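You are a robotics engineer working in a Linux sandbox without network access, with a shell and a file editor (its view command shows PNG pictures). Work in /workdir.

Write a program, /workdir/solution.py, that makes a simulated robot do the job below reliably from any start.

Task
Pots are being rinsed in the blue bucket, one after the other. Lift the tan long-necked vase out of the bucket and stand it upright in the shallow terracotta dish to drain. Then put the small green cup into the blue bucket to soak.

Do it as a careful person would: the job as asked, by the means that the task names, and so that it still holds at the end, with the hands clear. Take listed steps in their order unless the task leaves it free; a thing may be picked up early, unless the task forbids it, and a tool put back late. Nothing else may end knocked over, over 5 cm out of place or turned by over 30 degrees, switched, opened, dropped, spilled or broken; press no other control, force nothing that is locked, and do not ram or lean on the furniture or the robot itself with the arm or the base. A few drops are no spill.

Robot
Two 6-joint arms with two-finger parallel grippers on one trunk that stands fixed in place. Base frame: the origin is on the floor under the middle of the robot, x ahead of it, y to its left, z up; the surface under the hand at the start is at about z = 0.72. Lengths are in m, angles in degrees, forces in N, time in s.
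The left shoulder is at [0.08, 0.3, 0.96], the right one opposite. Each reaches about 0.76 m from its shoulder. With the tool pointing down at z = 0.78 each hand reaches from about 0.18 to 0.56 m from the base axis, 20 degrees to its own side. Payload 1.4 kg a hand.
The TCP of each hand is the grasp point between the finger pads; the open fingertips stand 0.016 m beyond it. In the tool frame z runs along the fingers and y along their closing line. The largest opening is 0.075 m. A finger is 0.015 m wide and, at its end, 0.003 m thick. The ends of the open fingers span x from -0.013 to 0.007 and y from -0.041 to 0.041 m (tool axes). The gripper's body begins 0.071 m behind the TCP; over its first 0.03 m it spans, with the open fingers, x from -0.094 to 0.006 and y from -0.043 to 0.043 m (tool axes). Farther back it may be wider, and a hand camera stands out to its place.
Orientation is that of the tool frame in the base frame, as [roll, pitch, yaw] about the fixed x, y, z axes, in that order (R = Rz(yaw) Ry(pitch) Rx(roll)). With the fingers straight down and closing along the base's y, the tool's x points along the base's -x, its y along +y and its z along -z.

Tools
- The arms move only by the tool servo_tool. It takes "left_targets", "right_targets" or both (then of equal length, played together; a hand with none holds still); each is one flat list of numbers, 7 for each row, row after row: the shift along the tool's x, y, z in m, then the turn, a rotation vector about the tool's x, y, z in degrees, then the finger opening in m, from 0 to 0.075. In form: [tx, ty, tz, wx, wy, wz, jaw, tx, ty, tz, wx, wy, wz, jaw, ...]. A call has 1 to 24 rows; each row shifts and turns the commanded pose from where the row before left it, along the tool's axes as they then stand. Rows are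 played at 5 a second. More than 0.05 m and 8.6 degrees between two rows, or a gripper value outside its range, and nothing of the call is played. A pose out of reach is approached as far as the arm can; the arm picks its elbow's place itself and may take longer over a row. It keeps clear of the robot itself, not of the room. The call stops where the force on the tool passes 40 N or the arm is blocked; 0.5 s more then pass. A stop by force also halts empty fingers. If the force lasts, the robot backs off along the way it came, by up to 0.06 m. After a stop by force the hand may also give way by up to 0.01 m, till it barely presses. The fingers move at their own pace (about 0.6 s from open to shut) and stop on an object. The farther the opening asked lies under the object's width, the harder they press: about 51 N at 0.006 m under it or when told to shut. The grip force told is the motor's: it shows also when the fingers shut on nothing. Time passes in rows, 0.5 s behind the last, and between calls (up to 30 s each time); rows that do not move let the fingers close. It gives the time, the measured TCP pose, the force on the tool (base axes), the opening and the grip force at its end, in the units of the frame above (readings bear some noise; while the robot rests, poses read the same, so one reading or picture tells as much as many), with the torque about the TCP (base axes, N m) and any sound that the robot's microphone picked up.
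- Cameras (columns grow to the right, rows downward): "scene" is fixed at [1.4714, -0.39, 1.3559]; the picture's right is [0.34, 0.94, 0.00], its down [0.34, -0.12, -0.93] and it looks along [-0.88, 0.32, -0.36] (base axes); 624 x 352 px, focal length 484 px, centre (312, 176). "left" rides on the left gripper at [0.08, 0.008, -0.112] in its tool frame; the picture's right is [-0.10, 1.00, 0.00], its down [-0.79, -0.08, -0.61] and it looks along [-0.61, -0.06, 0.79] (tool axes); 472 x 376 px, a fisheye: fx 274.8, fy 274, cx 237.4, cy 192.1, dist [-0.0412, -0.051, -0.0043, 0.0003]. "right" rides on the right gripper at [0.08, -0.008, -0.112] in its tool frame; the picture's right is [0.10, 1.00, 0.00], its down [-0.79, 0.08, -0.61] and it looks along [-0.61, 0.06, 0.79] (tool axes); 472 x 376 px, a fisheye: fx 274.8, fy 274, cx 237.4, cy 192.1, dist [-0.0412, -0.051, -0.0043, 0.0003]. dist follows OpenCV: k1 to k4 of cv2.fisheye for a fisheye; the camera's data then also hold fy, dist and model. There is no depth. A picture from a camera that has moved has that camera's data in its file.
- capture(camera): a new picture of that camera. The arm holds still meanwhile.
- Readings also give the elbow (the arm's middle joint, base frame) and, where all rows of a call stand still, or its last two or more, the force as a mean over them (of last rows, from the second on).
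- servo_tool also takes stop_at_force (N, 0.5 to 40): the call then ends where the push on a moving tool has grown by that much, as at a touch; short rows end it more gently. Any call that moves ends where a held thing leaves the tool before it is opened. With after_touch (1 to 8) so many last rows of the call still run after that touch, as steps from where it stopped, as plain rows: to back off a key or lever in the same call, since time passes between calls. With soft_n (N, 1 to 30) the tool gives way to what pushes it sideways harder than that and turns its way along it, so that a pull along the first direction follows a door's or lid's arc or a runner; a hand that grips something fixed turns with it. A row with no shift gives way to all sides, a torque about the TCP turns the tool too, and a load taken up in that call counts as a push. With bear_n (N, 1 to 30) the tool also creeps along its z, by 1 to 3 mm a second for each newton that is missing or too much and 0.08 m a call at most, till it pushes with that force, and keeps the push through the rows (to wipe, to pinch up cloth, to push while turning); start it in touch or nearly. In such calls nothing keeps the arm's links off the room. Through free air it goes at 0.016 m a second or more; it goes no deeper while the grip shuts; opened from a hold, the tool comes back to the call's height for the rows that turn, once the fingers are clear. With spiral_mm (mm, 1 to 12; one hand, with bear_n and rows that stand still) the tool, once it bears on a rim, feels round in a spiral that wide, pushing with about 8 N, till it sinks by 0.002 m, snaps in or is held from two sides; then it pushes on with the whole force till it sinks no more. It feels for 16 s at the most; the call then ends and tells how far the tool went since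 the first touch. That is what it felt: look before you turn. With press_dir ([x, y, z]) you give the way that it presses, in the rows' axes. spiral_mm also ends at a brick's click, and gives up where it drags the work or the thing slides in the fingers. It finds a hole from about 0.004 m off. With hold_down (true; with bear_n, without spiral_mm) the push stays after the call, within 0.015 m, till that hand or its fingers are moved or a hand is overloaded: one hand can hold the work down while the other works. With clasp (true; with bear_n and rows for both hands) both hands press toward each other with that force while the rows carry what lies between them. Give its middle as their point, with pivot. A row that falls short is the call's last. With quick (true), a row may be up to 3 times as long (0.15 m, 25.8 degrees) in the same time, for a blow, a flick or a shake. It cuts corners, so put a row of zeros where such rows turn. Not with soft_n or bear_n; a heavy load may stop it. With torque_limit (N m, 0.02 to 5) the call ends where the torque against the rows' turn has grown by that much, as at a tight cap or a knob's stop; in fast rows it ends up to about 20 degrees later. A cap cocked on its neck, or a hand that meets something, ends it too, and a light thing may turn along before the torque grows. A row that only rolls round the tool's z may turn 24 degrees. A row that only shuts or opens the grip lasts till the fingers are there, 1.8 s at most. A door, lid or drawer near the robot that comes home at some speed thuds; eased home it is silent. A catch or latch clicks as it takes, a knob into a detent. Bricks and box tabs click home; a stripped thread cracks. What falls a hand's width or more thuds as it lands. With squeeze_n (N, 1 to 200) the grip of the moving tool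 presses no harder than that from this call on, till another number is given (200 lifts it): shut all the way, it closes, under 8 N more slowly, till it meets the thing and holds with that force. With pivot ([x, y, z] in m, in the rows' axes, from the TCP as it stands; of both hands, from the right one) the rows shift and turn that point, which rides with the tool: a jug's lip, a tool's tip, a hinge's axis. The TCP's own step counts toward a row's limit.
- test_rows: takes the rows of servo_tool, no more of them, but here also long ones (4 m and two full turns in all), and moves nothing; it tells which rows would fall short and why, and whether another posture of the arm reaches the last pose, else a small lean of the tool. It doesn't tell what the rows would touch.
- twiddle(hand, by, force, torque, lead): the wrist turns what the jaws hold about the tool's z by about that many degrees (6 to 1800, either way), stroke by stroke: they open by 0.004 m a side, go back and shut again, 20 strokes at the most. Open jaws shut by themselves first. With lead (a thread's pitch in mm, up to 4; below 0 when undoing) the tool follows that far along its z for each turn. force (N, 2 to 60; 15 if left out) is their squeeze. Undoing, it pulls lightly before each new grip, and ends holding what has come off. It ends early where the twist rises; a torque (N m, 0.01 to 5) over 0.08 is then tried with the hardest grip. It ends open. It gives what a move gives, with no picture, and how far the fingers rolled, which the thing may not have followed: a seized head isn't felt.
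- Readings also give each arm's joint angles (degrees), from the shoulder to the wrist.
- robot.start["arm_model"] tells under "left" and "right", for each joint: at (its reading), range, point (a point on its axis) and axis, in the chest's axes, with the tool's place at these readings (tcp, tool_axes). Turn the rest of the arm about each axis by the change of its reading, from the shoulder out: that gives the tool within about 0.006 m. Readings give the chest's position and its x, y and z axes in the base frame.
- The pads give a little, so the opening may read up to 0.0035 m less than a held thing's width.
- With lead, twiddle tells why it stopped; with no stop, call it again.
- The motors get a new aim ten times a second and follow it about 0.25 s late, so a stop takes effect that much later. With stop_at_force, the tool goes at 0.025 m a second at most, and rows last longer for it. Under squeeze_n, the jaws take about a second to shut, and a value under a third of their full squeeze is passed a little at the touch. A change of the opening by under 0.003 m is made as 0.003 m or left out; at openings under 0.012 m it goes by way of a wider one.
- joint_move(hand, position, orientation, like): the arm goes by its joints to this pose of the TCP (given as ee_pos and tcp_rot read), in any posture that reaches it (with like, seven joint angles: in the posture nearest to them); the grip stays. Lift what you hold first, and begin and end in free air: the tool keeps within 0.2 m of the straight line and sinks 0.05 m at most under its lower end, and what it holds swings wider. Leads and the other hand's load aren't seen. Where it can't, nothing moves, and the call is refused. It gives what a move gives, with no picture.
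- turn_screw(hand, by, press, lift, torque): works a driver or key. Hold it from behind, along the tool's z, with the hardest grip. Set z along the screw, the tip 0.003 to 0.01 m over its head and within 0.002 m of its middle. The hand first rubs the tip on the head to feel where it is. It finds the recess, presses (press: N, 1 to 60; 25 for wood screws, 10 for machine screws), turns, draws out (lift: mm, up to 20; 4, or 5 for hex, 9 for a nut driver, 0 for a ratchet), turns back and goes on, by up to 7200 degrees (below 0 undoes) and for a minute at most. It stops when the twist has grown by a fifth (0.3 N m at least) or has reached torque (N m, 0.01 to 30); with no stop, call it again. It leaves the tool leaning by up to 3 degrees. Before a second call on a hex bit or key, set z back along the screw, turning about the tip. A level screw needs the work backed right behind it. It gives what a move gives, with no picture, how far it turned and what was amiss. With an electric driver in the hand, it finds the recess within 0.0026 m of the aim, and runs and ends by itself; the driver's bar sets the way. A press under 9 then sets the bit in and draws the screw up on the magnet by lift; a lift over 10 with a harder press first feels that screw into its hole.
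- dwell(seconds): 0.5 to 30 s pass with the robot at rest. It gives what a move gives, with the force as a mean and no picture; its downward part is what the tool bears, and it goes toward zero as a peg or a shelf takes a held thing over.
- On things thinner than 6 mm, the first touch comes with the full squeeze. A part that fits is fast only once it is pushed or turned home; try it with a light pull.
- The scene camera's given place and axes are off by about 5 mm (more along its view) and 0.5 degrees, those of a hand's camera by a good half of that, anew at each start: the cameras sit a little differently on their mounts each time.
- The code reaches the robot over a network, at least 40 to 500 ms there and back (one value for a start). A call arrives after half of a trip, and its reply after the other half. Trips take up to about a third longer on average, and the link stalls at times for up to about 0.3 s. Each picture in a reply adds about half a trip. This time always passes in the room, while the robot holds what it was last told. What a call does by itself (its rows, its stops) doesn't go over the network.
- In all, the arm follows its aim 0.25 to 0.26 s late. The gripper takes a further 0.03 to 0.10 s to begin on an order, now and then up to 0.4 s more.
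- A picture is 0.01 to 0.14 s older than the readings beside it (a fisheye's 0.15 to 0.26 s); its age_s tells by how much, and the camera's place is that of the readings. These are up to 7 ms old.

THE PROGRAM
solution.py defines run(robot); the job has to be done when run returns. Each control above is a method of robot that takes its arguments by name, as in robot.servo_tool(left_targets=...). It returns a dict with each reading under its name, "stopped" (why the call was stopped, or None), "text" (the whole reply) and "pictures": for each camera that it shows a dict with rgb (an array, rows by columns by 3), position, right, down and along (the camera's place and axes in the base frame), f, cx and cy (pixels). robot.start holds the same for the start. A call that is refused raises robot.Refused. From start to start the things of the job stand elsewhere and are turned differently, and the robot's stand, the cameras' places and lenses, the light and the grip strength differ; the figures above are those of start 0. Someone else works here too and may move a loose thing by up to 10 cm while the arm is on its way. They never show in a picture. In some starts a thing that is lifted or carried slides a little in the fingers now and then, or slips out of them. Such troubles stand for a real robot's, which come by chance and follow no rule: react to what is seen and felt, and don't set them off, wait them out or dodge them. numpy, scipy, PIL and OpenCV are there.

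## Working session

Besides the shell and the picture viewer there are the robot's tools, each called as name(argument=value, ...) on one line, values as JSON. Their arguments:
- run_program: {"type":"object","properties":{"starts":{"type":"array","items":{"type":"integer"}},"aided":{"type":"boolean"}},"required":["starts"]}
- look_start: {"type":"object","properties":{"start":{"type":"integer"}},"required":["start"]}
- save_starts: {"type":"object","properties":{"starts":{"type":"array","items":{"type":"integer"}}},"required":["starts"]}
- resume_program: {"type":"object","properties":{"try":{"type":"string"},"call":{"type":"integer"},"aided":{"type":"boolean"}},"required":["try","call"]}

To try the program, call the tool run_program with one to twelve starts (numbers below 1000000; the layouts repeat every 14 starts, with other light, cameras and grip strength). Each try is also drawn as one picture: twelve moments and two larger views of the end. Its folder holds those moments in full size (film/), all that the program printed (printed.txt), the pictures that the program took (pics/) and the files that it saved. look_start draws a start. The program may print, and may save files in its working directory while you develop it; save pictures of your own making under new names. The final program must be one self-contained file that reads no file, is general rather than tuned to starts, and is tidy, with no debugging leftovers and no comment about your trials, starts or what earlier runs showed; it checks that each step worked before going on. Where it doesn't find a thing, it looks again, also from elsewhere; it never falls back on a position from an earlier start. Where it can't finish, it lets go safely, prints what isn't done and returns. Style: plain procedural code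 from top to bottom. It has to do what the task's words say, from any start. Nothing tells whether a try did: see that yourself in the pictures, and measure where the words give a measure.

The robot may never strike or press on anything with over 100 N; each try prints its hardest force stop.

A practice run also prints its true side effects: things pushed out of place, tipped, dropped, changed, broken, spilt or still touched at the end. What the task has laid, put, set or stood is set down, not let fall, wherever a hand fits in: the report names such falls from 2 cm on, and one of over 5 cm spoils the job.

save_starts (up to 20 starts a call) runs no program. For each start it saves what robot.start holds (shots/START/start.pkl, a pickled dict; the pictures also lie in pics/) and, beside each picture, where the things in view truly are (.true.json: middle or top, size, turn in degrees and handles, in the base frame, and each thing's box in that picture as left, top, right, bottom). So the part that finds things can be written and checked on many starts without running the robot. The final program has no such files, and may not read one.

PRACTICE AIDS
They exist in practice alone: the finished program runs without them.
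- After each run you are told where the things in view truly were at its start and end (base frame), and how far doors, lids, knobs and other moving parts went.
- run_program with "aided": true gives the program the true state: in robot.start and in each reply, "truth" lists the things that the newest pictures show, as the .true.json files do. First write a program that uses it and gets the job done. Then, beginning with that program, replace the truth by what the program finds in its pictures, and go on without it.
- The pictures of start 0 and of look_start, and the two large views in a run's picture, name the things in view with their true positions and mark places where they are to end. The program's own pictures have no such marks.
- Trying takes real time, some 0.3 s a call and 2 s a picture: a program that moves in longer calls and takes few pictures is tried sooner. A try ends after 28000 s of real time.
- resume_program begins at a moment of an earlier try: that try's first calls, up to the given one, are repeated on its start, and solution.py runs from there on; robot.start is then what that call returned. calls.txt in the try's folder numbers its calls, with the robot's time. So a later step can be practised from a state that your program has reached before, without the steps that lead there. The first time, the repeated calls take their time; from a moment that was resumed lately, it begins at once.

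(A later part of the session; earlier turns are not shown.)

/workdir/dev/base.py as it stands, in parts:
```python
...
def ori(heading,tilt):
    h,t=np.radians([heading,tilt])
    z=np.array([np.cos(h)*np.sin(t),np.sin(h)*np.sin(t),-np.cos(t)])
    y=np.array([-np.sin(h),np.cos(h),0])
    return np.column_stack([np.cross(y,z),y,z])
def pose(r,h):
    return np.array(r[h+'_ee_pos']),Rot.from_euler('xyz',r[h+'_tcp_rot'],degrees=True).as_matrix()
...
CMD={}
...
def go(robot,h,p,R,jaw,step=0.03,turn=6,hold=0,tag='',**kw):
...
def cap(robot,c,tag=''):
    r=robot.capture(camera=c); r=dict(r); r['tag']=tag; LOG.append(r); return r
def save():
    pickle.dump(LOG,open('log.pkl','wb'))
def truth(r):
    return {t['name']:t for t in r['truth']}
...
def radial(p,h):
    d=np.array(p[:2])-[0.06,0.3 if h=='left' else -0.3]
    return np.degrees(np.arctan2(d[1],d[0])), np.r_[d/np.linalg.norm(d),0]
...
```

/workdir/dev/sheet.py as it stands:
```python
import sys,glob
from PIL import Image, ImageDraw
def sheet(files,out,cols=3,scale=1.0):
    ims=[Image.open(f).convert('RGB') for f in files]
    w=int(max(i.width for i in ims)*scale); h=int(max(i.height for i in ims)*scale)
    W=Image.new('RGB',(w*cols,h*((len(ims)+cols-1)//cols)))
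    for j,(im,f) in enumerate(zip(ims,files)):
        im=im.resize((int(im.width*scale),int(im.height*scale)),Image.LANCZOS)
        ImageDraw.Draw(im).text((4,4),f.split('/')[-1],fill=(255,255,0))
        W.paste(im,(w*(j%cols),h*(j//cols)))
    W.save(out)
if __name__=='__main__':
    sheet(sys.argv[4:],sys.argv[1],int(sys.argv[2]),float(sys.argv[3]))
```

```bash
cd /workdir; cut -c1-220 runs/003_start2/printed.txt | head -62; ls runs/003_start2/pics/*.png | xargs -n1 basename | tr '\n' ' '; python3 dev/sheet.py dev/z.png 4 0.8 runs/003_start2/pics/0[0-9][1-9]_left.png runs/003_start2/pics/0[1-9]0_left.png runs/003_start2/pics/0[1-9]*right.png; python3 dev/sheet.py dev/z2.png 3 0.8 runs/003_start2/pics/*scene.png
```

```text
pre left t 3.1 cmd [0.3723 0.0734 0.975 ] err mm [ 1.   1.1 -0.8] rot err [-0.2  0.7  0.1] F [6.3, -1.1, 2.3] T [0.01, 0.09, -0.06] open 0.0751 0.0 stopped None []
at left t 5.0 cmd [0.4532 0.0147 0.915 ] err mm [-3.5  2.6 -1.5] rot err [-0.1  0.7  0.1] F [-5.1, 3.7, 1.6] T [0.01, 0.15, 0.01] open 0.0751 0.1 stopped None []
shut left t 7.2 cmd [0.4532 0.0147 0.915 ] err mm [-2.1  1.9 -1.1] rot err [-0.   0.5  0.1] F [-2.0, 1.0, 1.1] T [0.03, 0.05, -0.02] open 0.0366 56.4 stopped None []
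      vase [0.451, 0.017, 0.829] t2 z0.722 | tub [0.45, 0.019, 0.795] t0 z0.72 | dish [0.404, 0.234, 0.74] t0 z0.72 | cup [0.583, -0.138, 0.751] t0 z0.72 []
lift left t 9.1 cmd [0.4532 0.0147 0.935 ] err mm [ -4.5   3.4 -15.7] rot err [1.1 1.9 0.1] F [-0.4, 0.8, -3.1] T [-0.17, -0.1, -0.01] open 0.0366 56.2 stopped None []
      vase [0.447, 0.02, 0.834] t4 z0.725 | tub [0.45, 0.019, 0.795] t0 z0.72 | dish [0.404, 0.234, 0.74] t0 z0.72 | cup [0.583, -0.138, 0.751] t0 z0.72 []
lift left t 10.8 cmd [0.4532 0.0147 0.975 ] err mm [-11.4   8.8 -36.4] rot err [3.4 5.2 0.1] F [0.5, 1.4, -6.8] T [-0.15, -0.11, 0.0] open 0.0366 56.7 stopped None []
      vase [0.445, 0.023, 0.851] t2 z0.746 | tub [0.45, 0.019, 0.795] t0 z0.72 | dish [0.404, 0.234, 0.74] t0 z0.72 | cup [0.583, -0.138, 0.751] t0 z0.72 []
lift left t 12.5 cmd [0.4532 0.0147 1.015 ] err mm [-12.1   9.4 -40.7] rot err [4.  6.1 0. ] F [1.3, -0.4, -6.0] T [-0.05, -0.01, -0.02] open 0.0366 56.2 stopped None []
      vase [0.443, 0.024, 0.887] t2 z0.78 | tub [0.45, 0.019, 0.795] t0 z0.72 | dish [0.404, 0.234, 0.74] t0 z0.72 | cup [0.583, -0.138, 0.751] t0 z0.72 []
lift left t 14.2 cmd [0.4532 0.0147 1.055 ] err mm [-10.3   8.3 -42.2] rot err [4.2 6.3 0. ] F [0.1, 0.6, -7.2] T [-0.07, -0.02, -0.02] open 0.0366 55.6 stopped None []
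      vase [0.445, 0.022, 0.925] t2 z0.818 | tub [0.45, 0.019, 0.795] t0 z0.72 | dish [0.404, 0.234, 0.74] t0 z0.72 | cup [0.583, -0.138, 0.751] t0 z0.72 []
lift left t 15.9 cmd [0.4532 0.0147 1.095 ] err mm [ -8.    7.3 -39.8] rot err [3.9 5.9 0. ] F [-0.5, 1.9, -5.3] T [-0.08, -0.03, -0.03] open 0.0366 56.1 stopped None []
      vase [0.447, 0.02, 0.967] t2 z0.862 | tub [0.45, 0.019, 0.795] t0 z0.72 | dish [0.404, 0.234, 0.74] t0 z0.72 | cup [0.583, -0.138, 0.751] t0 z0.72 []
      vase [0.448, 0.02, 0.968] t2 z0.862 | tub [0.45, 0.019, 0.795] t0 z0.72 | dish [0.404, 0.234, 0.74] t0 z0.72 | cup [0.583, -0.138, 0.751] t0 z0.72 []
over left t 20.1 cmd [0.4079 0.2332 1.095 ] err mm [ -9.9   2.3 -25.9] rot err [1.  6.  0.1] F [3.2, -2.1, -1.0] T [-0.03, 0.02, 0.08] open 0.0366 56.1 stopped None []
      vase [0.401, 0.235, 0.984] t1 z0.878 | tub [0.45, 0.019, 0.795] t0 z0.72 | dish [0.404, 0.234, 0.74] t0 z0.72 | cup [0.583, -0.138, 0.751] t0 z0.72 []
down left t 23.2 cmd [0.4079 0.2332 0.965 ] err mm [-18.7   3.  -24.7] rot err [1.  6.4 0. ] F [-0.5, 0.3, -1.5] T [0.0, 0.13, 0.07] open 0.0366 56.1 stopped None []
      vase [0.392, 0.237, 0.855] t1 z0.75 | tub [0.45, 0.019, 0.795] t0 z0.72 | dish [0.404, 0.234, 0.74] t0 z0.72 | cup [0.583, -0.138, 0.751] t0 z0.72 []
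      vase [0.392, 0.237, 0.855] t1 z0.749 | tub [0.45, 0.019, 0.795] t0 z0.72 | dish [0.404, 0.234, 0.74] t0 z0.72 | cup [0.583, -0.138, 0.751] t0 z0.72 []
down left t 25.3 cmd [0.4079 0.2332 0.955 ] err mm [-17.7   3.1 -23.4] rot err [1.  6.1 0. ] F [-0.2, -0.6, -1.4] T [-0.02, 0.14, 0.01] open 0.0366 56.0 stopped None []
      vase [0.394, 0.236, 0.846] t1 z0.741 | tub [0.45, 0.019, 0.795] t0 z0.72 | dish [0.404, 0.234, 0.74] t0 z0.72 | cup [0.583, -0.138, 0.751] t0 z0.72 []
down left t 26.8 cmd [0.4079 0.2332 0.945 ] err mm [-18.9   3.2 -23.3] rot err [1.  6.2 0. ] F [-1.3, 0.7, -1.6] T [0.05, 0.1, 0.01] open 0.0366 56.3 stopped None []
      vase [0.393, 0.237, 0.837] t1 z0.731 | tub [0.45, 0.019, 0.795] t0 z0.72 | dish [0.404, 0.234, 0.74] t0 z0.72 | cup [0.583, -0.138, 0.751] t0 z0.72 []
down left t 28.4 cmd [0.4079 0.2332 0.935 ] err mm [-15.1   2.6 -18.6] rot err [0.8 5.2 0.1] F [-1.6, -0.9, 1.0] T [0.02, 0.21, 0.04] open 0.0366 56.5 stopped None []
      vase [0.397, 0.236, 0.832] t1 z0.726 | tub [0.45, 0.019, 0.795] t0 z0.72 | dish [0.404, 0.234, 0.74] t0 z0.72 | cup [0.583, -0.138, 0.751] t0 z0.72 []
down left t 29.7 cmd [0.4079 0.2332 0.93  ] err mm [-11.9   2.  -14.1] rot err [0.6 4.2 0. ] F [-0.3, -1.3, 0.5] T [0.02, 0.19, 0.04] open 0.0366 56.1 stopped None []
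      vase [0.399, 0.235, 0.831] t1 z0.726 | tub [0.45, 0.019, 0.795] t0 z0.72 | dish [0.404, 0.234, 0.74] t0 z0.72 | cup [0.583, -0.138, 0.751] t0 z0.72 []
down left t 31.0 cmd [0.4079 0.2332 0.925 ] err mm [-8.8  1.4 -9.4] rot err [0.5 3.1 0.1] F [0.1, -0.8, 2.1] T [0.02, 0.15, 0.06] open 0.0366 56.1 stopped None []
      vase [0.4, 0.235, 0.832] t1 z0.726 | tub [0.45, 0.019, 0.795] t0 z0.72 | dish [0.404, 0.234, 0.74] t0 z0.72 | cup [0.583, -0.138, 0.751] t0 z0.72 []
down left t 32.3 cmd [0.4079 0.2332 0.92  ] err mm [-5.5  1.  -4.4] rot err [0.4 1.9 0.1] F [-1.0, -0.2, 1.7] T [-0.02, 0.14, 0.0] open 0.0366 55.9 stopped None []
      vase [0.402, 0.235, 0.832] t2 z0.726 | tub [0.45, 0.019, 0.795] t0 z0.72 | dish [0.404, 0.234, 0.74] t0 z0.72 | cup [0.583, -0.138, 0.751] t0 z0.72 []
down left t 33.6 cmd [0.4079 0.2332 0.915 ] err mm [-1.6  0.6  0.6] rot err [0.3 0.7 0.1] F [-0.8, -1.1, 2.9] T [0.01, 0.14, 0.0] open 0.0366 55.8 stopped None []
      vase [0.404, 0.234, 0.832] t3 z0.725 | tub [0.45, 0.019, 0.795] t0 z0.72 | dish [0.404, 0.234, 0.74] t0 z0.72 | cup [0.583, -0.138, 0.751] t0 z0.72 []
down left t 34.9 cmd [0.4079 0.2332 0.91  ] err mm [0.9 0.4 5.3] rot err [ 0.1 -0.4  0.2] F [-1.7, 0.0, 3.3] T [0.03, 0.1, 0.05] open 0.0366 55.8 stopped None []
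      vase [0.405, 0.234, 0.833] t3 z0.724 | tub [0.45, 0.019, 0.795] t0 z0.72 | dish [0.404, 0.234, 0.74] t0 z0.72 | cup [0.583, -0.138, 0.751] t0 z0.72 []
open left t 36.6 cmd [0.4079 0.2332 0.91  ] err mm [1.1 0.4 2.7] rot err [ 0.1 -0.1  0.2] F [-0.5, -0.7, 3.0] T [0.07, 0.05, -0.01] open 0.0747 0.1 stopped None []
      vase [0.399, 0.237, 0.831] t0 z0.727 | tub [0.45, 0.019, 0.795] t0 z0.72 | dish [0.404, 0.234, 0.74] t0 z0.72 | cup [0.583, -0.138, 0.751] t0 z0.72 []
back left t 38.5 cmd [0.3294 0.2483 0.975 ] err mm [-1.3  1.  -5.2] rot err [0.3 0.6 0. ] F [2.1, 2.2, -1.2] T [0.01, -0.12, -0.03] open 0.0747 0.1 stopped None []
      vase [0.399, 0.237, 0.831] t0 z0.727 | tub [0.45, 0.019, 0.795] t0 z0.72 | dish [0.404, 0.234, 0.74] t0 z0.72 | cup [0.583, -0.138, 0.751] t0 z0.72 []
      vase [0.399, 0.237, 0.831] t0 z0.727 | tub [0.45, 0.019, 0.795] t0 z0.72 | dish [0.404, 0.234, 0.74] t0 z0.72 | cup [0.583, -0.138, 0.751] t0 z0.72 []
pre right t 41.4 cmd [ 0.5543 -0.1469  0.895 ] err mm [-2.3 -3.   1.7] rot err [ 0.2  0.5 -0.4] F [-10.4, -4.1, -2.5] T [0.04, -0.01, -0.03] open 0.0751 0.0 stopped None []
at right t 43.5 cmd [ 0.583 -0.138  0.775] err mm [-3.8 -1.6  2.1] rot err [ 0.1  0.9 -0.4] F [-6.4, -2.9, 1.8] T [0.04, 0.1, -0.02] open 0.0751 0.0 stopped None []
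      vase [0.399, 0.237, 0.831] t0 z0.727 | tub [0.45, 0.019, 0.795] t0 z0.72 | dish [0.404, 0.234, 0.74] t0 z0.72 | cup [0.583, -0.138, 0.751] t0 z0.72 []
shut right t 46.0 cmd [ 0.583 -0.138  0.775] err mm [-2.3 -0.8  2.8] rot err [ 0.3  0.4 -0.2] F [-1.6, -0.8, 1.3] T [0.07, 0.09, 0.0] open 0.0488 56.6 stopped None []
      vase [0.399, 0.237, 0.831] t0 z0.727 | tub [0.45, 0.019, 0.795] t0 z0.72 | dish [0.404, 0.234, 0.74] t0 z0.72 | cup [0.584, -0.14, 0.751] t1 z0.72 []
lift right t 48.4 cmd [ 0.5543 -0.1469  0.965 ] err mm [ -2.9  -1.7 -17. ] rot err [-0.3  2.3 -0.1] F [-4.6, -1.2, -5.4] T [0.02, -0.08, 0.04] open 0.0488 56.7 stopped None []
      vase [0.399, 0.237, 0.831] t0 z0.727 | tub [0.45, 0.019, 0.795] t0 z0.72 | dish [0.404, 0.234, 0.74] t0 z0.72 | cup [0.553, -0.148, 0.92] t2 z0.888 []
over right t 51.2 cmd [0.4562 0.0241 0.965 ] err mm [-2.4 -3.7 -1.6] rot err [-0.4  0.7  0.1] F [-5.6, -5.3, -2.9] T [0.04, 0.02, -0.03] open 0.0488 56.7 stopped None []
      vase [0.399, 0.237, 0.831] t0 z0.727 | tub [0.45, 0.019, 0.795] t0 z0.72 | dish [0.404, 0.234, 0.74] t0 z0.72 | cup [0.454, 0.027, 0.932] t1 z0.901 []
down right t 54.0 cmd [0.4562 0.0241 0.915 ] err mm [-3.5 -2.3  1.8] rot err [-0.3  0.7  0.1] F [1.3, 0.0, 0.7] T [-0.03, 0.07, 0.02] open 0.0488 57.2 stopped None []
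      vase [0.399, 0.237, 0.831] t0 z0.727 | tub [0.45, 0.019, 0.795] t0 z0.72 | dish [0.404, 0.234, 0.74] t0 z0.72 | cup [0.454, 0.027, 0.887] t1 z0.856 []
down right t 56.8 cmd [0.4562 0.0241 0.875 ] err mm [-3.2 -2.3  2.1] rot err [-0.4  0.7  0.1] F [0.7, -0.2, 0.4] T [-0.01, 0.11, -0.01] open 0.0488 57.4 stopped None []
      vase [0.399, 0.237, 0.831] t0 z0.727 | tub [0.45, 0.019, 0.795] t0 z0.72 | dish [0.404, 0.234, 0.74] t0 z0.72 | cup [0.453, 0.027, 0.847] t1 z0.816 []
down right t 59.5 cmd [0.4562 0.0241 0.835 ] err mm [-3.  -1.2  1.8] rot err [-0.3  0.7  0.1] F [0.7, 0.2, 0.8] T [-0.04, 0.08, 0.02] open 0.0488 56.9 stopped None []
      vase [0.399, 0.237, 0.831] t0 z0.727 | tub [0.45, 0.019, 0.795] t0 z0.72 | dish [0.404, 0.234, 0.74] t0 z0.72 | cup [0.454, 0.027, 0.807] t1 z0.776 []
down right t 61.7 cmd [0.4562 0.0241 0.815 ] err mm [-3.2 -1.2  1.4] rot err [-0.4  0.7  0.1] F [-1.0, -0.7, 0.5] T [0.0, 0.04, 0.02] open 0.0488 57.6 stopped None []
      vase [0.399, 0.237, 0.831] t0 z0.727 | tub [0.45, 0.019, 0.795] t0 z0.72 | dish [0.404, 0.234, 0.74] t0 z0.72 | cup [0.454, 0.027, 0.787] t1 z0.755 []
down right t 63.2 cmd [0.4562 0.0241 0.805 ] err mm [-2.9 -1.2  2.1] rot err [-0.2  0.6  0. ] F [0.2, 0.8, 0.6] T [-0.01, 0.09, 0.0] open 0.0488 57.0 stopped None []
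      vase [0.399, 0.237, 0.831] t0 z0.727 | tub [0.45, 0.019, 0.795] t0 z0.72 | dish [0.404, 0.234, 0.74] t0 z0.72 | cup [0.454, 0.027, 0.778] t1 z0.746 []
down right t 64.7 cmd [0.4562 0.0241 0.795 ] err mm [-3.1 -1.5  2. ] rot err [-0.2  0.6  0. ] F [-0.7, -1.0, 0.6] T [-0.03, 0.09, -0.01] open 0.0488 57.3 stopped None []
      vase [0.399, 0.237, 0.831] t0 z0.727 | tub [0.45, 0.019, 0.795] t0 z0.72 | dish [0.404, 0.234, 0.74] t0 z0.72 | cup [0.454, 0.027, 0.768] t1 z0.737 []
000_left.png 000_right.png 000_scene.png 004_left.png 006_left.png 014_left.png 015_scene.png 017_left.png 018_scene.png 020_left.png 021_scene.png 033_left.png 035_left.png 036_scene.png 039_right.png 040_scene.png 042_right.png 044_right.png 045_scene.png 047_right.png 048_scene.png 050_right.png 051_scene.png 053_right.png 054_scene.png 056_right.png 057_scene.png 061_right.png 062_scene.png 066_right.png 067_scene.png 070_right.png 071_scene.png 
```

View /workdir/dev/z.png

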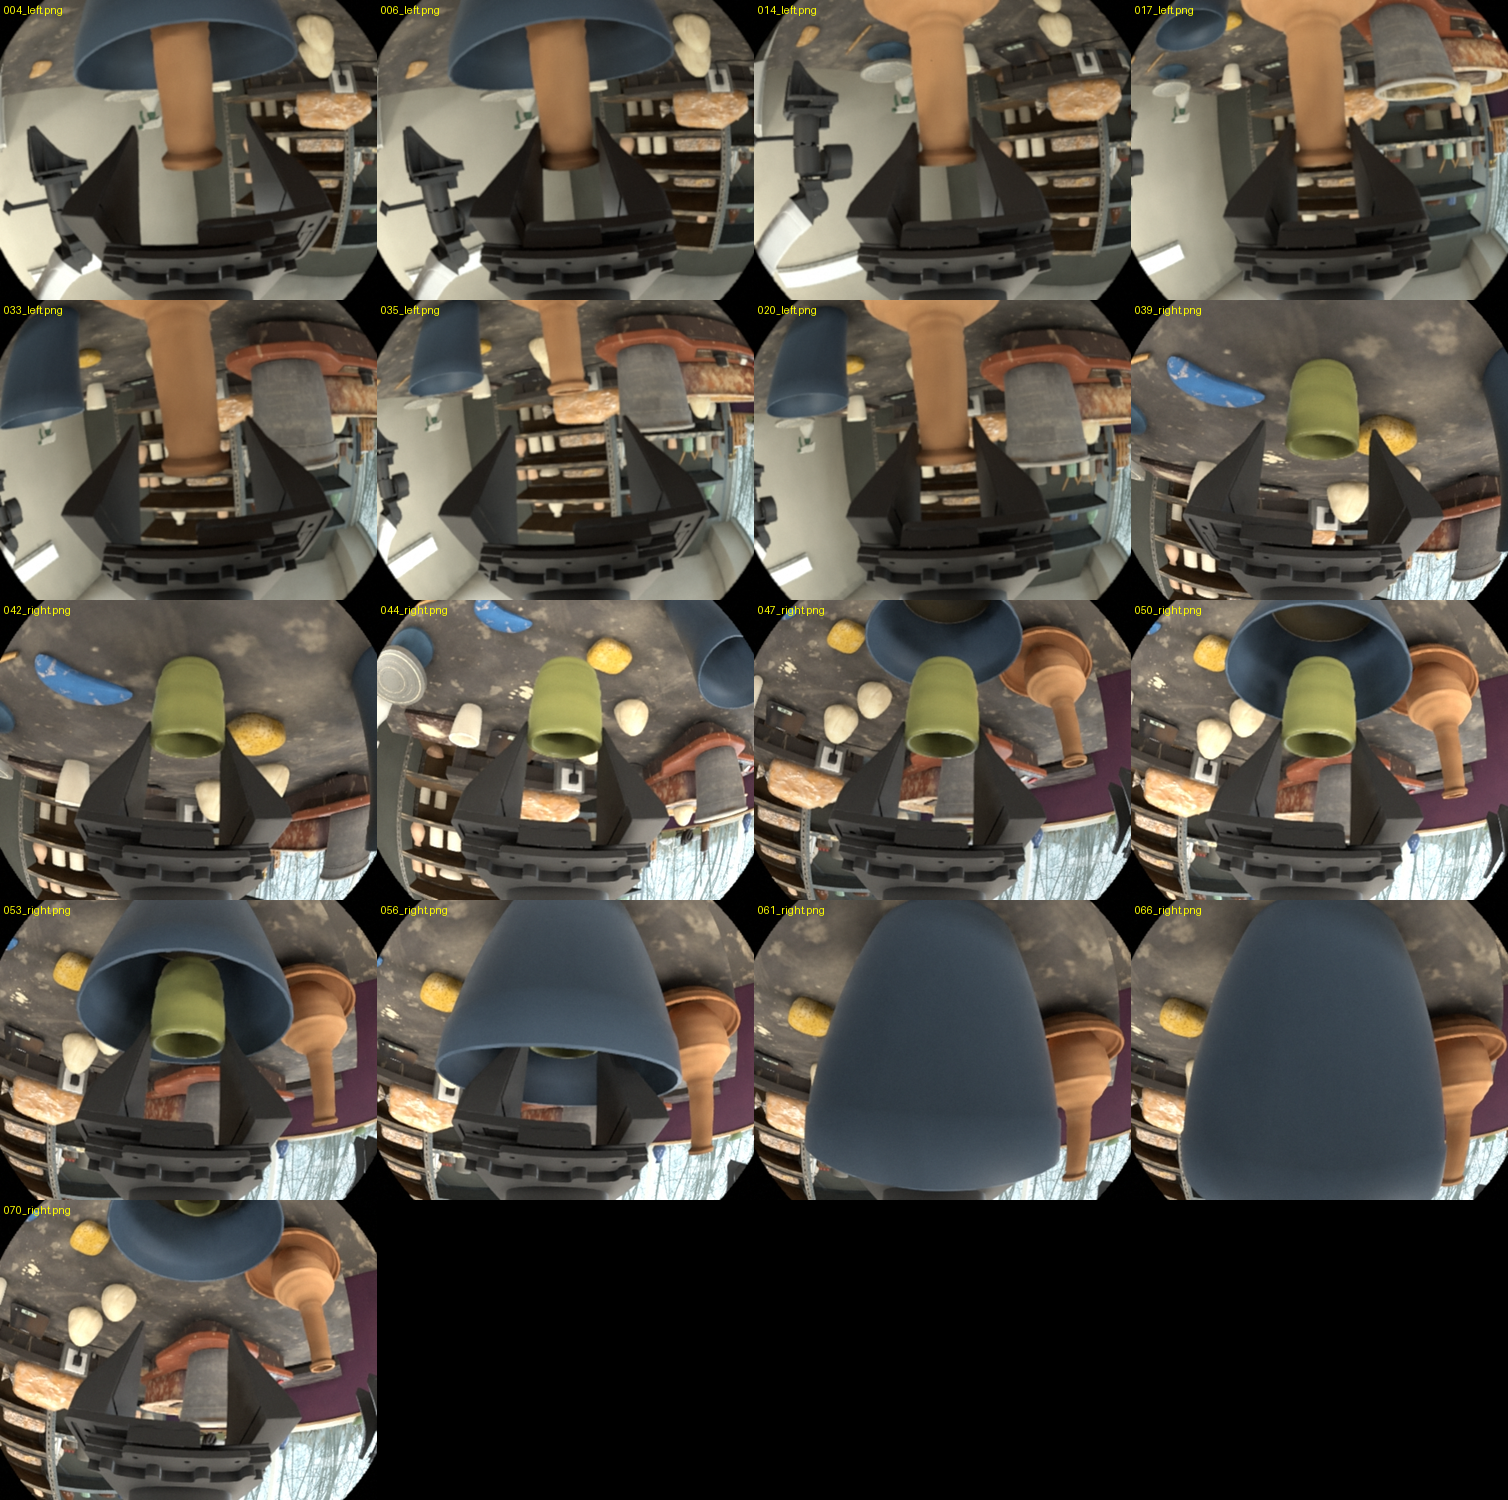

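View /workdir/dev/z2.png

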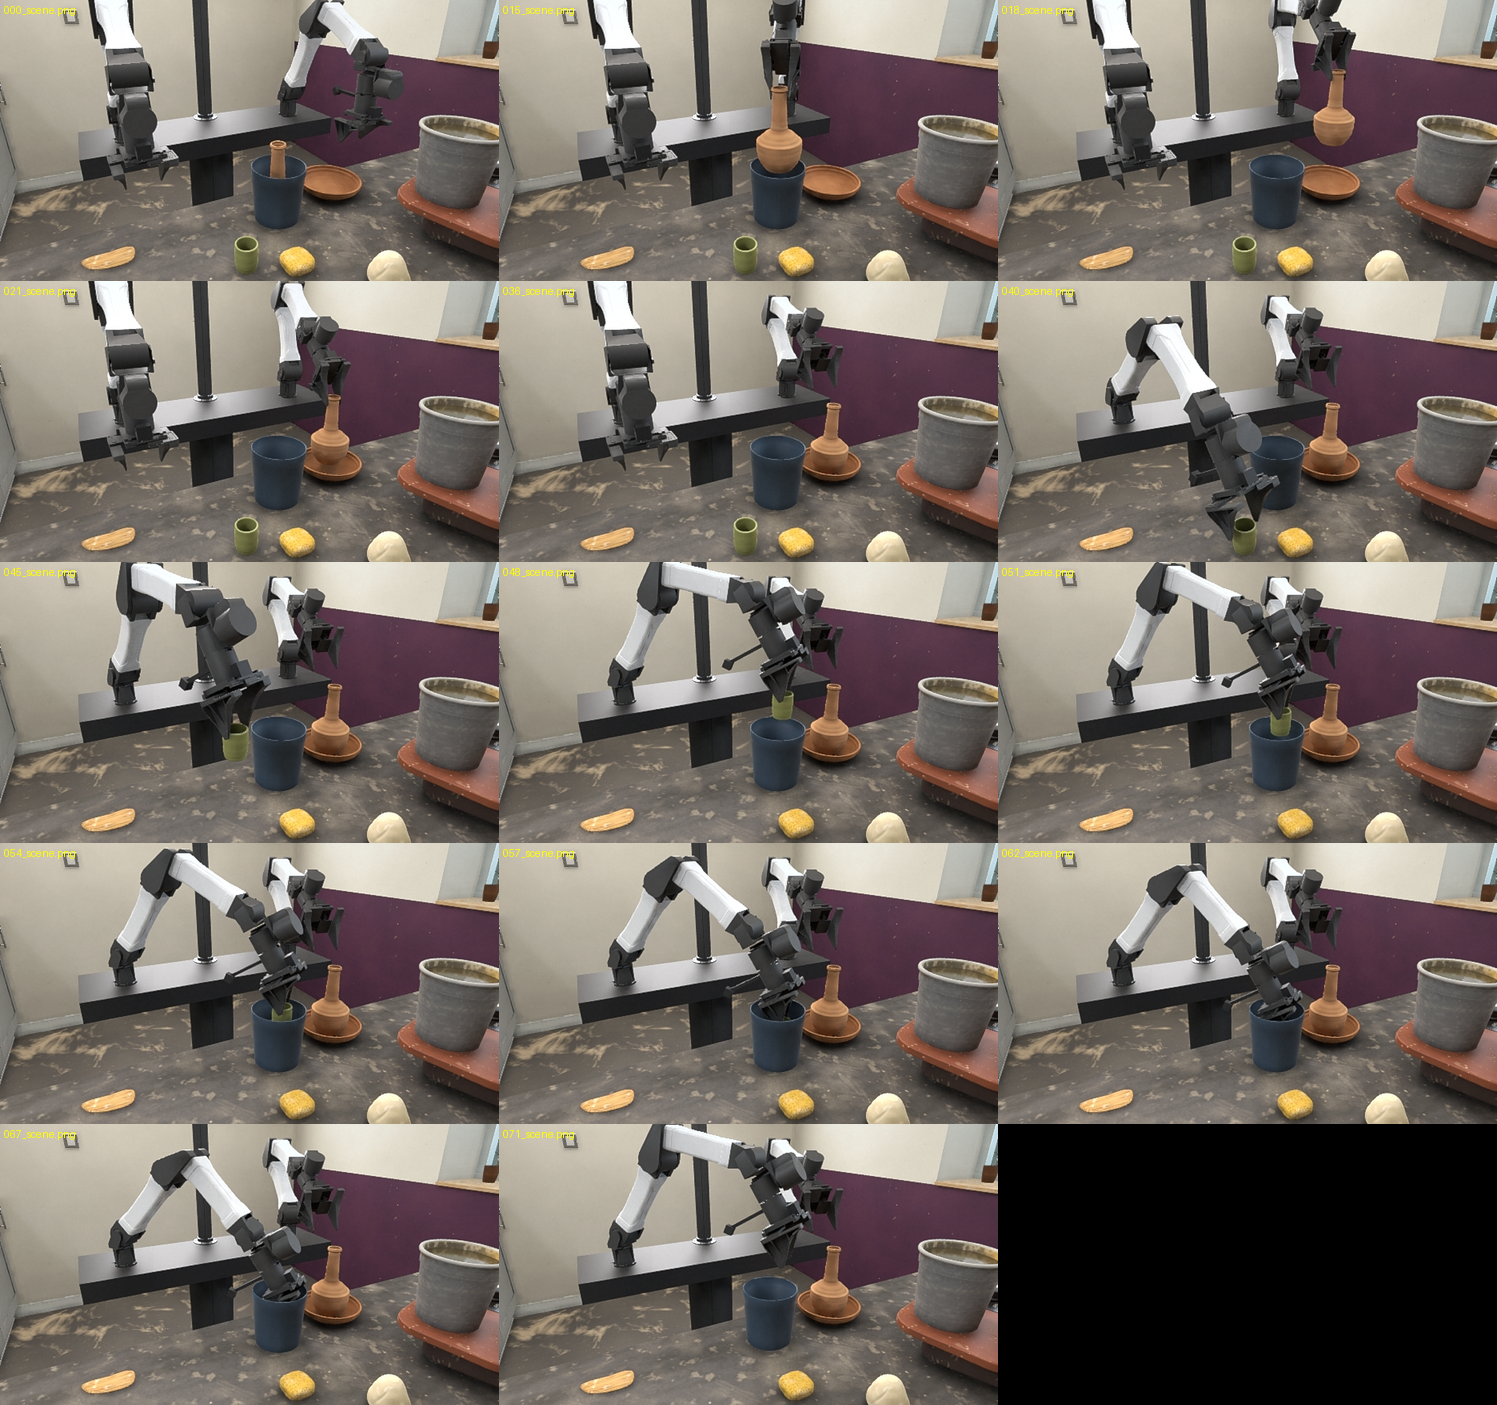

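```bash
cd /workdir; sed -n 30,40p runs/003_start2/calls.txt; cat > dev/t3.py <<'EOF'
import io,contextlib
def q(*a,**k):
    with contextlib.redirect_stdout(io.StringIO()): return go(*a,**k)
def tub(r):
    t=truth(r)['small slop tub']; return np.array(t['centre']),t['tilt']
def run(robot):
    s=robot.start
    for h in ('left','right'): CMD[h]=pose(s,h)
    r=cap(robot,'scene')
    b,_=tub(r)
    hd,u=radial(b,'right')
    q(robot,'right',CMD['right'][0]+0.08*Z,CMD['right'][1],0.0)
    for tilt in (20,30,40):
      for jaw in (0.012,0.055):
        for z in (0.81,0.788):
            b,_=tub(r); hd,u=radial(b,'right'); w=np.cross(Z,u); R=ori(hd,tilt)
            off={20:0.0,30:0.012,40:0.022}[tilt]
            g=np.array([b[0],b[1],z])+off*u
            q(robot,'right',g+(0.92-z)*Z,R,jaw)
            r=q(robot,'right',g,R,jaw,step=0.015,hold=1)
            p,_=pose(r,'right'); b1,t1=tub(r)
            out=f'tilt {tilt} jaw {jaw} z {z}: in at u {(p-b1)@u*1000:.0f} w {(p-b1)@w*1000:.0f} z {p[2]:.4f} moved {((b1-b)*1000).round()} t{t1};'
            for name,d in (('+w',w),('-w',-w),('+u',u),('-u',-u)):
                b0,_=tub(r)
                g=np.array([b0[0],b0[1],z])+off*u
                for k in range(1,16):
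                    r=q(robot,'right',g+d*0.003*k,R,jaw)
                    b1,t1=tub(r); p,_=pose(r,'right')
                    if np.linalg.norm(b1-b0)>0.0015 or t1>0: break
                out+=f' {name} {(p-b0)@d*1000:.0f} (dz {(p[2]-z)*1000:.0f})'
                r=q(robot,'right',g,R,jaw,hold=1)
            print(out)
            r=q(robot,'right',g+(0.92-z)*Z,R,jaw,step=0.015)
EOF
cat dev/base.py dev/t3.py > solution.py
```

```text
30 38.6 s capture
31 39.0 s capture
32 41.4 s servo_tool
33 43.5 s servo_tool
34 43.7 s capture
35 44.0 s capture
36 46.0 s servo_tool
37 46.2 s capture
38 48.4 s servo_tool
39 48.6 s capture
40 48.9 s capture
```

resume_program(try="003_start2", call=31, aided=true)

```text
start 2: the program ran to its end; ended at 466 s after 408 calls; force stops 0; side effects: none; picture: runs/004_start2/film.png
truly, at the start (base frame, m): long-necked vase middle [0.45, 0.017, 0.829], turned -90.0 degrees; terracotta dish middle [0.404, 0.234, 0.74], turned -30.0 degrees; green cup middle [0.583, -0.138, 0.751], turned -8.0 degrees; small slop tub middle [0.45, 0.019, 0.795], turned -90.0 degrees; wooden rib middle [0.433, -0.4, 0.723], turned -90.0 degrees; wooden modeling stick middle [0.595, -0.391, 0.724], turned -85.0 degrees; water pail middle [0.678, 0.358, 0.907], turned -90.0 degrees; rubber kidney rib middle [0.629, -0.233, 0.723], turned -110.0 degrees; banding wheel head middle [0.73, -0.421, 0.796], turned to -0.0 degrees (shut 0.0, open 360.0); wheel speed knob middle [0.672, 0.565, 0.836], turned to 0.0 degrees (shut 0.0, open 200.0); throwing sponge middle [0.63, -0.04, 0.732]; banding wheel middle [0.73, -0.421, 0.749], turned -90.0 degrees; small porcelain lump middle [0.75, 0.101, 0.75]; wheel direction switch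 middle [0.653, 0.647, 0.828], turned to 14.0 degrees (shut 14.0, open -14.0)
truly, at the end (base frame, m): long-necked vase middle [0.399, 0.237, 0.831], turned -64.0 degrees; terracotta dish middle [0.404, 0.234, 0.74], turned -29.0 degrees; green cup middle [0.583, -0.138, 0.751], turned -8.0 degrees; small slop tub middle [0.459, 0.012, 0.795], turned -73.0 degrees; throwing sponge middle [0.63, -0.04, 0.732]; small porcelain lump middle [0.75, 0.101, 0.75]; rubber kidney rib middle [0.629, -0.233, 0.723], turned -110.0 degrees; water pail middle [0.678, 0.358, 0.907], turned -90.0 degrees
truly, parts that move: banding wheel head turns from 0 (shut) to 360 (open) degrees: -0 at the start, -0 to -0 on the way, -0 at the end; wheel speed knob turns from 0 (shut) to 200 (open) degrees: 0 at the start, 0 to 0 on the way, 0 at the end; wheel direction switch turns from 14 (shut) to -14 (open) degrees: 14 at the start, 14 to 14 on the way, 14 at the end
tilt 20 jaw 0.012 z 0.81: in at u 2 w 1 z 0.8178 moved [0. 0. 0.] t0; +w 30 (dz 5) -w 32 (dz 2) +u 28 (dz 6) -u 27 (dz -4)
tilt 20 jaw 0.012 z 0.788: in at u 2 w 1 z 0.7961 moved [0. 0. 0.] t0; +w 11 (dz 7) -w 12 (dz 5) +u 6 (dz 6) -u 21 (dz -5)
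tilt 20 jaw 0.055 z 0.81: in at u 2 w 1 z 0.8172 moved [0. 0. 0.] t0; +w 11 (dz 7) -w 13 (dz 2) +u 13 (dz 5) -u 10 (dz -4)
tilt 20 jaw 0.055 z 0.788: in at u 3 w 1 z 0.8040 moved [4. 1. 0.] t0; +w 3 (dz 17) -w 0 (dz 16) +u 11 (dz 17) -u -11 (dz 17)
tilt 30 jaw 0.012 z 0.81: in at u 15 w 1 z 0.8180 moved [0. 0. 0.] t0; +w 32 (dz 5) -w 32 (dz 0) +u 40 (dz 5) -u 15 (dz -3)
tilt 30 jaw 0.012 z 0.788: in at u 14 w 1 z 0.7960 moved [0. 0. 0.] t0; +w 23 (dz 7) -w 20 (dz 4) +u 29 (dz 6) -u 10 (dz -4)
tilt 30 jaw 0.055 z 0.81: in at u 14 w 1 z 0.8176 moved [0. 0. 0.] t0; +w 11 (dz 7) -w 11 (dz 1) +u 29 (dz 5) -u 1 (dz -4)
tilt 30 jaw 0.055 z 0.788: in at u 16 w 0 z 0.7983 moved [0. 1. 0.] t0; +w 6 (dz 11) -w 6 (dz 7) +u 17 (dz 8) -u -1 (dz 1)
tilt 40 jaw 0.012 z 0.81: in at u 24 w 0 z 0.8176 moved [0. 0. 0.] t0; +w 30 (dz 5) -w 22 (dz 0) +u 50 (dz 1) -u 0 (dz -5)
tilt 40 jaw 0.012 z 0.788: in at u 24 w -0 z 0.7954 moved [0. 0. 0.] t0; +w 24 (dz 6) -w 20 (dz 1) +u 32 (dz 5) -u -3 (dz -4)
tilt 40 jaw 0.055 z 0.81: in at u 25 w 1 z 0.8169 moved [0. 0. 0.] t0; +w 11 (dz 7) -w 12 (dz 5) +u 42 (dz 5) -u -11 (dz -5)
tilt 40 jaw 0.055 z 0.788: in at u 25 w 0 z 0.7952 moved [0. 0. 0.] t0; +w 9 (dz 7) -w 11 (dz 6) +u 31 (dz 5) -u -14 (dz -4)
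```

```bash
cd /workdir; cat > dev/cam.py <<'EOF'
import numpy as np, cv2, pickle, json
def axes(pic): return np.array([pic['right'],pic['down'],pic['along']],float)
def project(pic,P):
    c=(np.asarray(P)-pic['position'])@axes(pic).T
    rho=np.hypot(c[...,0],c[...,1])+1e-12
    th=np.arctan2(rho,c[...,2])
    if 'dist' in pic:
        k=pic['dist']; t2=th*th
        s=th*(1+t2*(k[0]+t2*(k[1]+t2*(k[2]+t2*k[3]))))
    else: s=np.tan(np.minimum(th,1.5))
    return np.stack([pic['cx']+pic['f']*s*c[...,0]/rho,pic['cy']+pic.get('fy',pic['f'])*s*c[...,1]/rho],-1)
def start(i):
    d=pickle.load(open(f'/workdir/shots/{i}/start.pkl','rb'))
    T={}
    for c in ('scene','left','right'):
        for t in json.load(open(f'/workdir/shots/{i}/pics/000_{c}.true.json'))['things']: T[t['name']]=t
    return d,T
EOF
cat > dev/col.py <<'EOF'
import sys; sys.path.insert(0,'dev')
from cam import *
def hsv(pic,P):
    px=project(pic,P).round().astype(int)
    h=cv2.cvtColor(cv2.GaussianBlur(pic['rgb'],(0,0),1).astype(np.float32)/255,cv2.COLOR_RGB2HSV)
    x,y=np.clip(px[0],0,623),np.clip(px[1],0,351)
    return '%3.0f %.2f %.2f'%tuple(h[y,x])
for i in range(20):
    d,T=start(i); p=d['pictures']['scene']
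    c=lambda n,dz=0,o=(0,0): np.array(T[n]['centre'])+[o[0],o[1],dz]
    print(i,'bucket',hsv(p,c('small slop tub',-0.02)),'neck',hsv(p,c('long-necked vase',0.06)),'dish',hsv(p,c('terracotta dish',-0.01,(-0.02,-0.04))),'cup',hsv(p,c('green cup',-0.01)),'sponge',hsv(p,c('throwing sponge')),'table',hsv(p,[0.5,-0.22,0.72]),'rib',hsv(p,c('wooden rib')), 'beam',hsv(p,[0.12,-0.1,0.86]), T['water pail']['centre'][:2])
EOF
python3 dev/col.py; python3 - <<'EOF'
from PIL import Image
W=Image.new('RGB',(1500,1130))
r='/workdir/runs/003_start2/pics/'
W.paste(Image.open(r+'053_right.png').crop((330,60,472,310)).resize((142*3,250*3),Image.LANCZOS),(0,0))
W.paste(Image.open(r+'033_left.png').crop((130,0,330,250)).resize((600,750),Image.LANCZOS),(430,0))
W.paste(Image.open(r+'039_right.png').crop((160,60,310,230)).resize((450,510),Image.LANCZOS),(1040,0))
W.paste(Image.open(r+'018_scene.png').crop((300,70,460,290)).resize((440,605),Image.LANCZOS),(1040,515))
W.paste(Image.open(r+'050_right.png').crop((100,0,472,125)).resize((372*3-100,340),Image.LANCZOS),(0,760))
W.save('/workdir/dev/z.png')
EOF
```

```text
0 bucket 204 0.12 0.16 neck  26 0.58 0.51 dish  24 0.63 0.65 cup  50 0.51 0.38 sponge  42 0.64 0.99 table  32 0.24 0.64 rib  32 0.51 0.96 beam  31 0.10 0.94 [0.728, 0.358]
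1 bucket 210 0.06 0.13 neck  25 0.60 0.47 dish  24 0.61 0.61 cup  49 0.55 0.30 sponge  38 0.71 0.80 table  30 0.31 0.46 rib  32 0.59 0.73 beam  24 0.15 0.72 [0.678, 0.358]
2 bucket 207 0.22 0.19 neck  27 0.48 0.50 dish  25 0.53 0.73 cup  62 0.41 0.38 sponge  44 0.62 0.99 table  31 0.14 0.58 rib  34 0.47 0.93 beam 300 0.01 0.69 [0.678, 0.358]Traceback (most recent call last):
  File "/workdir/dev/col.py", line 11, in <module>
    print(i,'bucket',hsv(p,c('small slop tub',-0.02)),'neck',hsv(p,c('long-necked vase',0.06)),'dish',hsv(p,c('terracotta dish',-0.01,(-0.02,-0.04))),'cup',hsv(p,c('green cup',-0.01)),'sponge',hsv(p,c('throwing sponge')),'table',hsv(p,[0.5,-0.22,0.72]),'rib',hsv(p,c('wooden rib')), 'beam',hsv(p,[0.12,-0.1,0.86]), T['water pail']['centre'][:2])
                                                                                                                                                                                                       ~^^^^^^^^^^^^^^^^^^^
  File "/workdir/dev/col.py", line 10, in <lambda>
    c=lambda n,dz=0,o=(0,0): np.array(T[n]['centre'])+[o[0],o[1],dz]
                                      ~^^^
KeyError: 'throwing sponge'
```

View /workdir/dev/z.png

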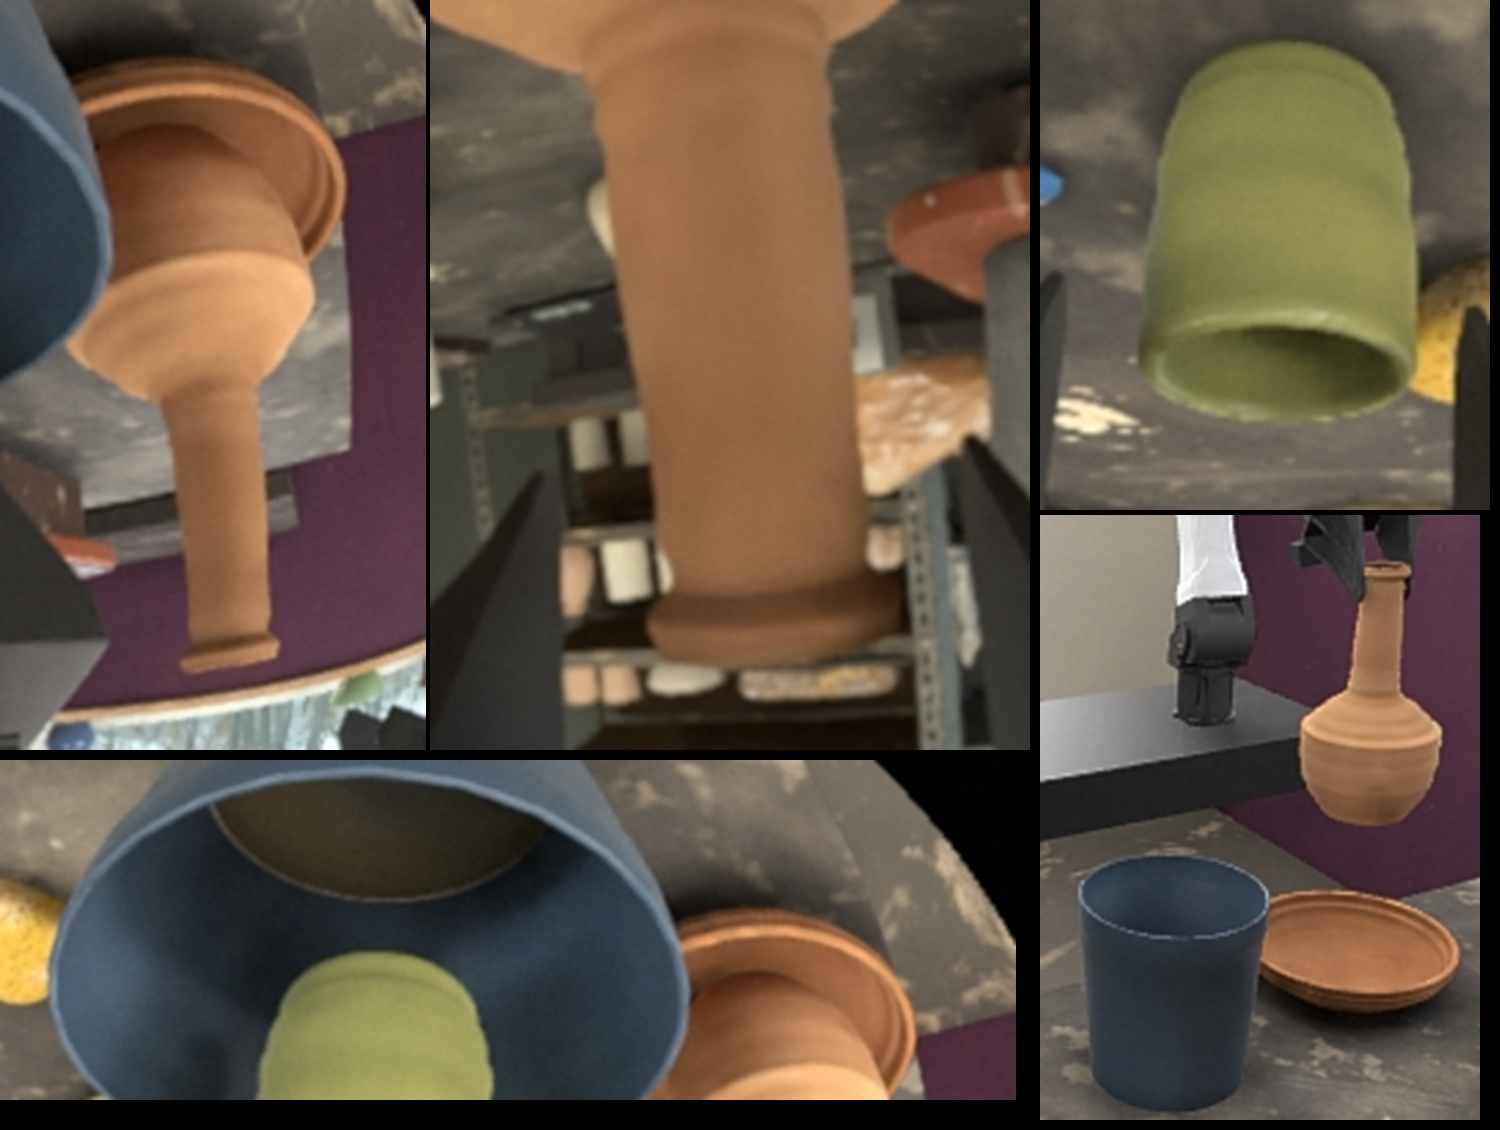

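```bash
cd /workdir; cat > dev/col.py <<'EOF'
import sys; sys.path.insert(0,'dev')
from cam import *
def chroma(rgb):
    L=np.log(cv2.GaussianBlur(rgb.astype(np.float32),(0,0),0.7)+6)
    return np.stack([L[...,0]-L[...,1],L[...,2]-L[...,1]],-1)
ims=[]
for i in range(20):
    d,T=start(i); p=d['pictures']['scene']
    ch=chroma(p['rgb'])
    g=np.stack(np.meshgrid(np.arange(0.35,0.7,0.005),np.arange(-0.4,0.3,0.005),[0.72]),-1).reshape(-1,3)
    px=project(p,g).round().astype(int); ok=(px>=0).all(1)&(px<[624,352]).all(1); px=px[ok]
    ref=np.median(ch[px[:,1],px[:,0]],0)
    def at(n,dz=0,o=(0,0)):
        if n not in T: return '   --   '
        P=np.array(T[n]['centre'])+[o[0],o[1],dz]
        x,y=np.clip(project(p,P).round().astype(int),2,[621,349])
        return '%5.2f %5.2f'%tuple(ch[y-2:y+3,x-2:x+3].mean((0,1))-ref)
    print('%2d'%i,'ref',ref.round(2),'bucket',at('small slop tub',-0.03),'neck',at('long-necked vase',0.06),'dish',at('terracotta dish',-0.01,(-0.02,-0.04)),'cup',at('green cup',-0.015),'sponge',at('throwing sponge'),'rib',at('wooden rib'), T['water pail']['centre'][:2])
    c=ch-ref
    v=np.stack([c[...,0],0*c[...,0],c[...,1]],-1); v-=v.mean(-1,keepdims=True)
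    ims.append(np.clip(128+v*350,0,255).astype(np.uint8))
from PIL import Image
Image.fromarray(np.vstack([np.hstack([ims[a],ims[b]]) for a,b in ((0,1),(4,6),(12,17))])).save('dev/z.png')
EOF
python3 dev/col.py
```

```text
 0 ref [ 0.12 -0.14] bucket -0.19  0.17 neck  0.26 -0.27 dish  0.33 -0.32 cup -0.05 -0.45 sponge  0.08 -0.62 rib  0.13 -0.27 [0.728, 0.358]
 1 ref [ 0.14 -0.15] bucket -0.19  0.16 neck  0.25 -0.28 dish  0.30 -0.29 cup -0.05 -0.46 sponge  0.15 -0.71 rib  0.17 -0.38 [0.678, 0.358]
 2 ref [ 0.06 -0.07] bucket -0.19  0.16 neck  0.24 -0.24 dish  0.30 -0.31 cup -0.06 -0.42 sponge  0.12 -0.68 rib  0.16 -0.33 [0.678, 0.358]
 3 ref [ 0.11 -0.17] bucket -0.18  0.16 neck  0.25 -0.30 dish  0.31 -0.32 cup -0.06 -0.42 sponge    --    rib  0.17 -0.36 [0.778, 0.408]
 4 ref [ 0.06 -0.09] bucket -0.13  0.11 neck  0.10 -0.25 dish  0.38 -0.40 cup -0.05 -0.48 sponge  0.13 -0.63 rib  0.17 -0.35 [0.778, 0.358]
 5 ref [ 0.15 -0.17] bucket -0.25  0.19 neck  0.23 -0.27 dish  0.29 -0.31 cup -0.08 -0.45 sponge  0.10 -0.44 rib  0.09 -0.16 [0.728, 0.308]
 6 ref [ 0.07 -0.09] bucket -0.19  0.18 neck  0.25 -0.27 dish  0.28 -0.29 cup -0.07 -0.37 sponge  0.13 -0.47 rib  0.17 -0.33 [0.728, 0.358]
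 7 ref [ 0.05 -0.1 ] bucket -0.24  0.19 neck  0.24 -0.25 dish  0.31 -0.31 cup -0.06 -0.41 sponge  0.13 -0.57 rib  0.17 -0.34 [0.678, 0.408]
 8 ref [ 0.12 -0.15] bucket -0.22  0.17 neck  0.25 -0.28 dish  0.31 -0.32 cup -0.04 -0.47 sponge  0.15 -0.70 rib  0.14 -0.29 [0.728, 0.358]
 9 ref [ 0.16 -0.17] bucket -0.26  0.20 neck  0.24 -0.27 dish  0.31 -0.34 cup -0.08 -0.42 sponge  0.15 -0.73 rib  0.16 -0.36 [0.728, 0.358]
10 ref [ 0.1 -0.1] bucket -0.21  0.21 neck  0.25 -0.25 dish  0.31 -0.30 cup -0.05 -0.43 sponge  0.14 -0.67 rib  0.16 -0.36 [0.678, 0.358]
11 ref [ 0.06 -0.08] bucket -0.19  0.17 neck  0.25 -0.28 dish  0.32 -0.31 cup -0.05 -0.49 sponge  0.14 -0.54 rib  0.17 -0.34 [0.678, 0.308]
12 ref [ 0.04 -0.  ] bucket -0.21  0.20 neck  0.21 -0.22 dish  0.27 -0.29 cup -0.09 -0.39 sponge  0.14 -0.71 rib  0.17 -0.34 [0.728, 0.358]
13 ref [ 0.08 -0.1 ] bucket -0.20  0.17 neck  0.24 -0.24 dish  0.30 -0.32 cup -0.05 -0.45 sponge  0.15 -0.65 rib  0.17 -0.35 [0.728, 0.358]
14 ref [ 0.07 -0.08] bucket -0.22  0.17 neck  0.25 -0.29 dish  0.32 -0.33 cup -0.06 -0.46 sponge  0.14 -0.68 rib  0.16 -0.32 [0.728, 0.358]
15 ref [ 0.06 -0.11] bucket -0.19  0.14 neck  0.26 -0.31 dish  0.25 -0.28 cup -0.06 -0.47 sponge  0.10 -0.48 rib  0.16 -0.32 [0.678, 0.358]
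16 ref [ 0.07 -0.12] bucket -0.21  0.20 neck  0.24 -0.25 dish  0.30 -0.30 cup -0.07 -0.42 sponge  0.14 -0.67 rib  0.17 -0.38 [0.678, 0.358]
17 ref [ 0.11 -0.15] bucket -0.26  0.20 neck  0.23 -0.29 dish  0.32 -0.36 cup -0.08 -0.44 sponge    --    rib  0.00  0.01 [0.778, 0.408]
18 ref [ 0.08 -0.15] bucket -0.22  0.14 neck  0.24 -0.27 dish  0.32 -0.31 cup -0.06 -0.43 sponge  0.14 -0.60 rib  0.17 -0.37 [0.778, 0.358]
19 ref [ 0.04 -0.07] bucket -0.22  0.22 neck  0.26 -0.28 dish  0.29 -0.29 cup -0.07 -0.43 sponge  0.14 -0.60 rib  0.18 -0.35 [0.728, 0.308]
```

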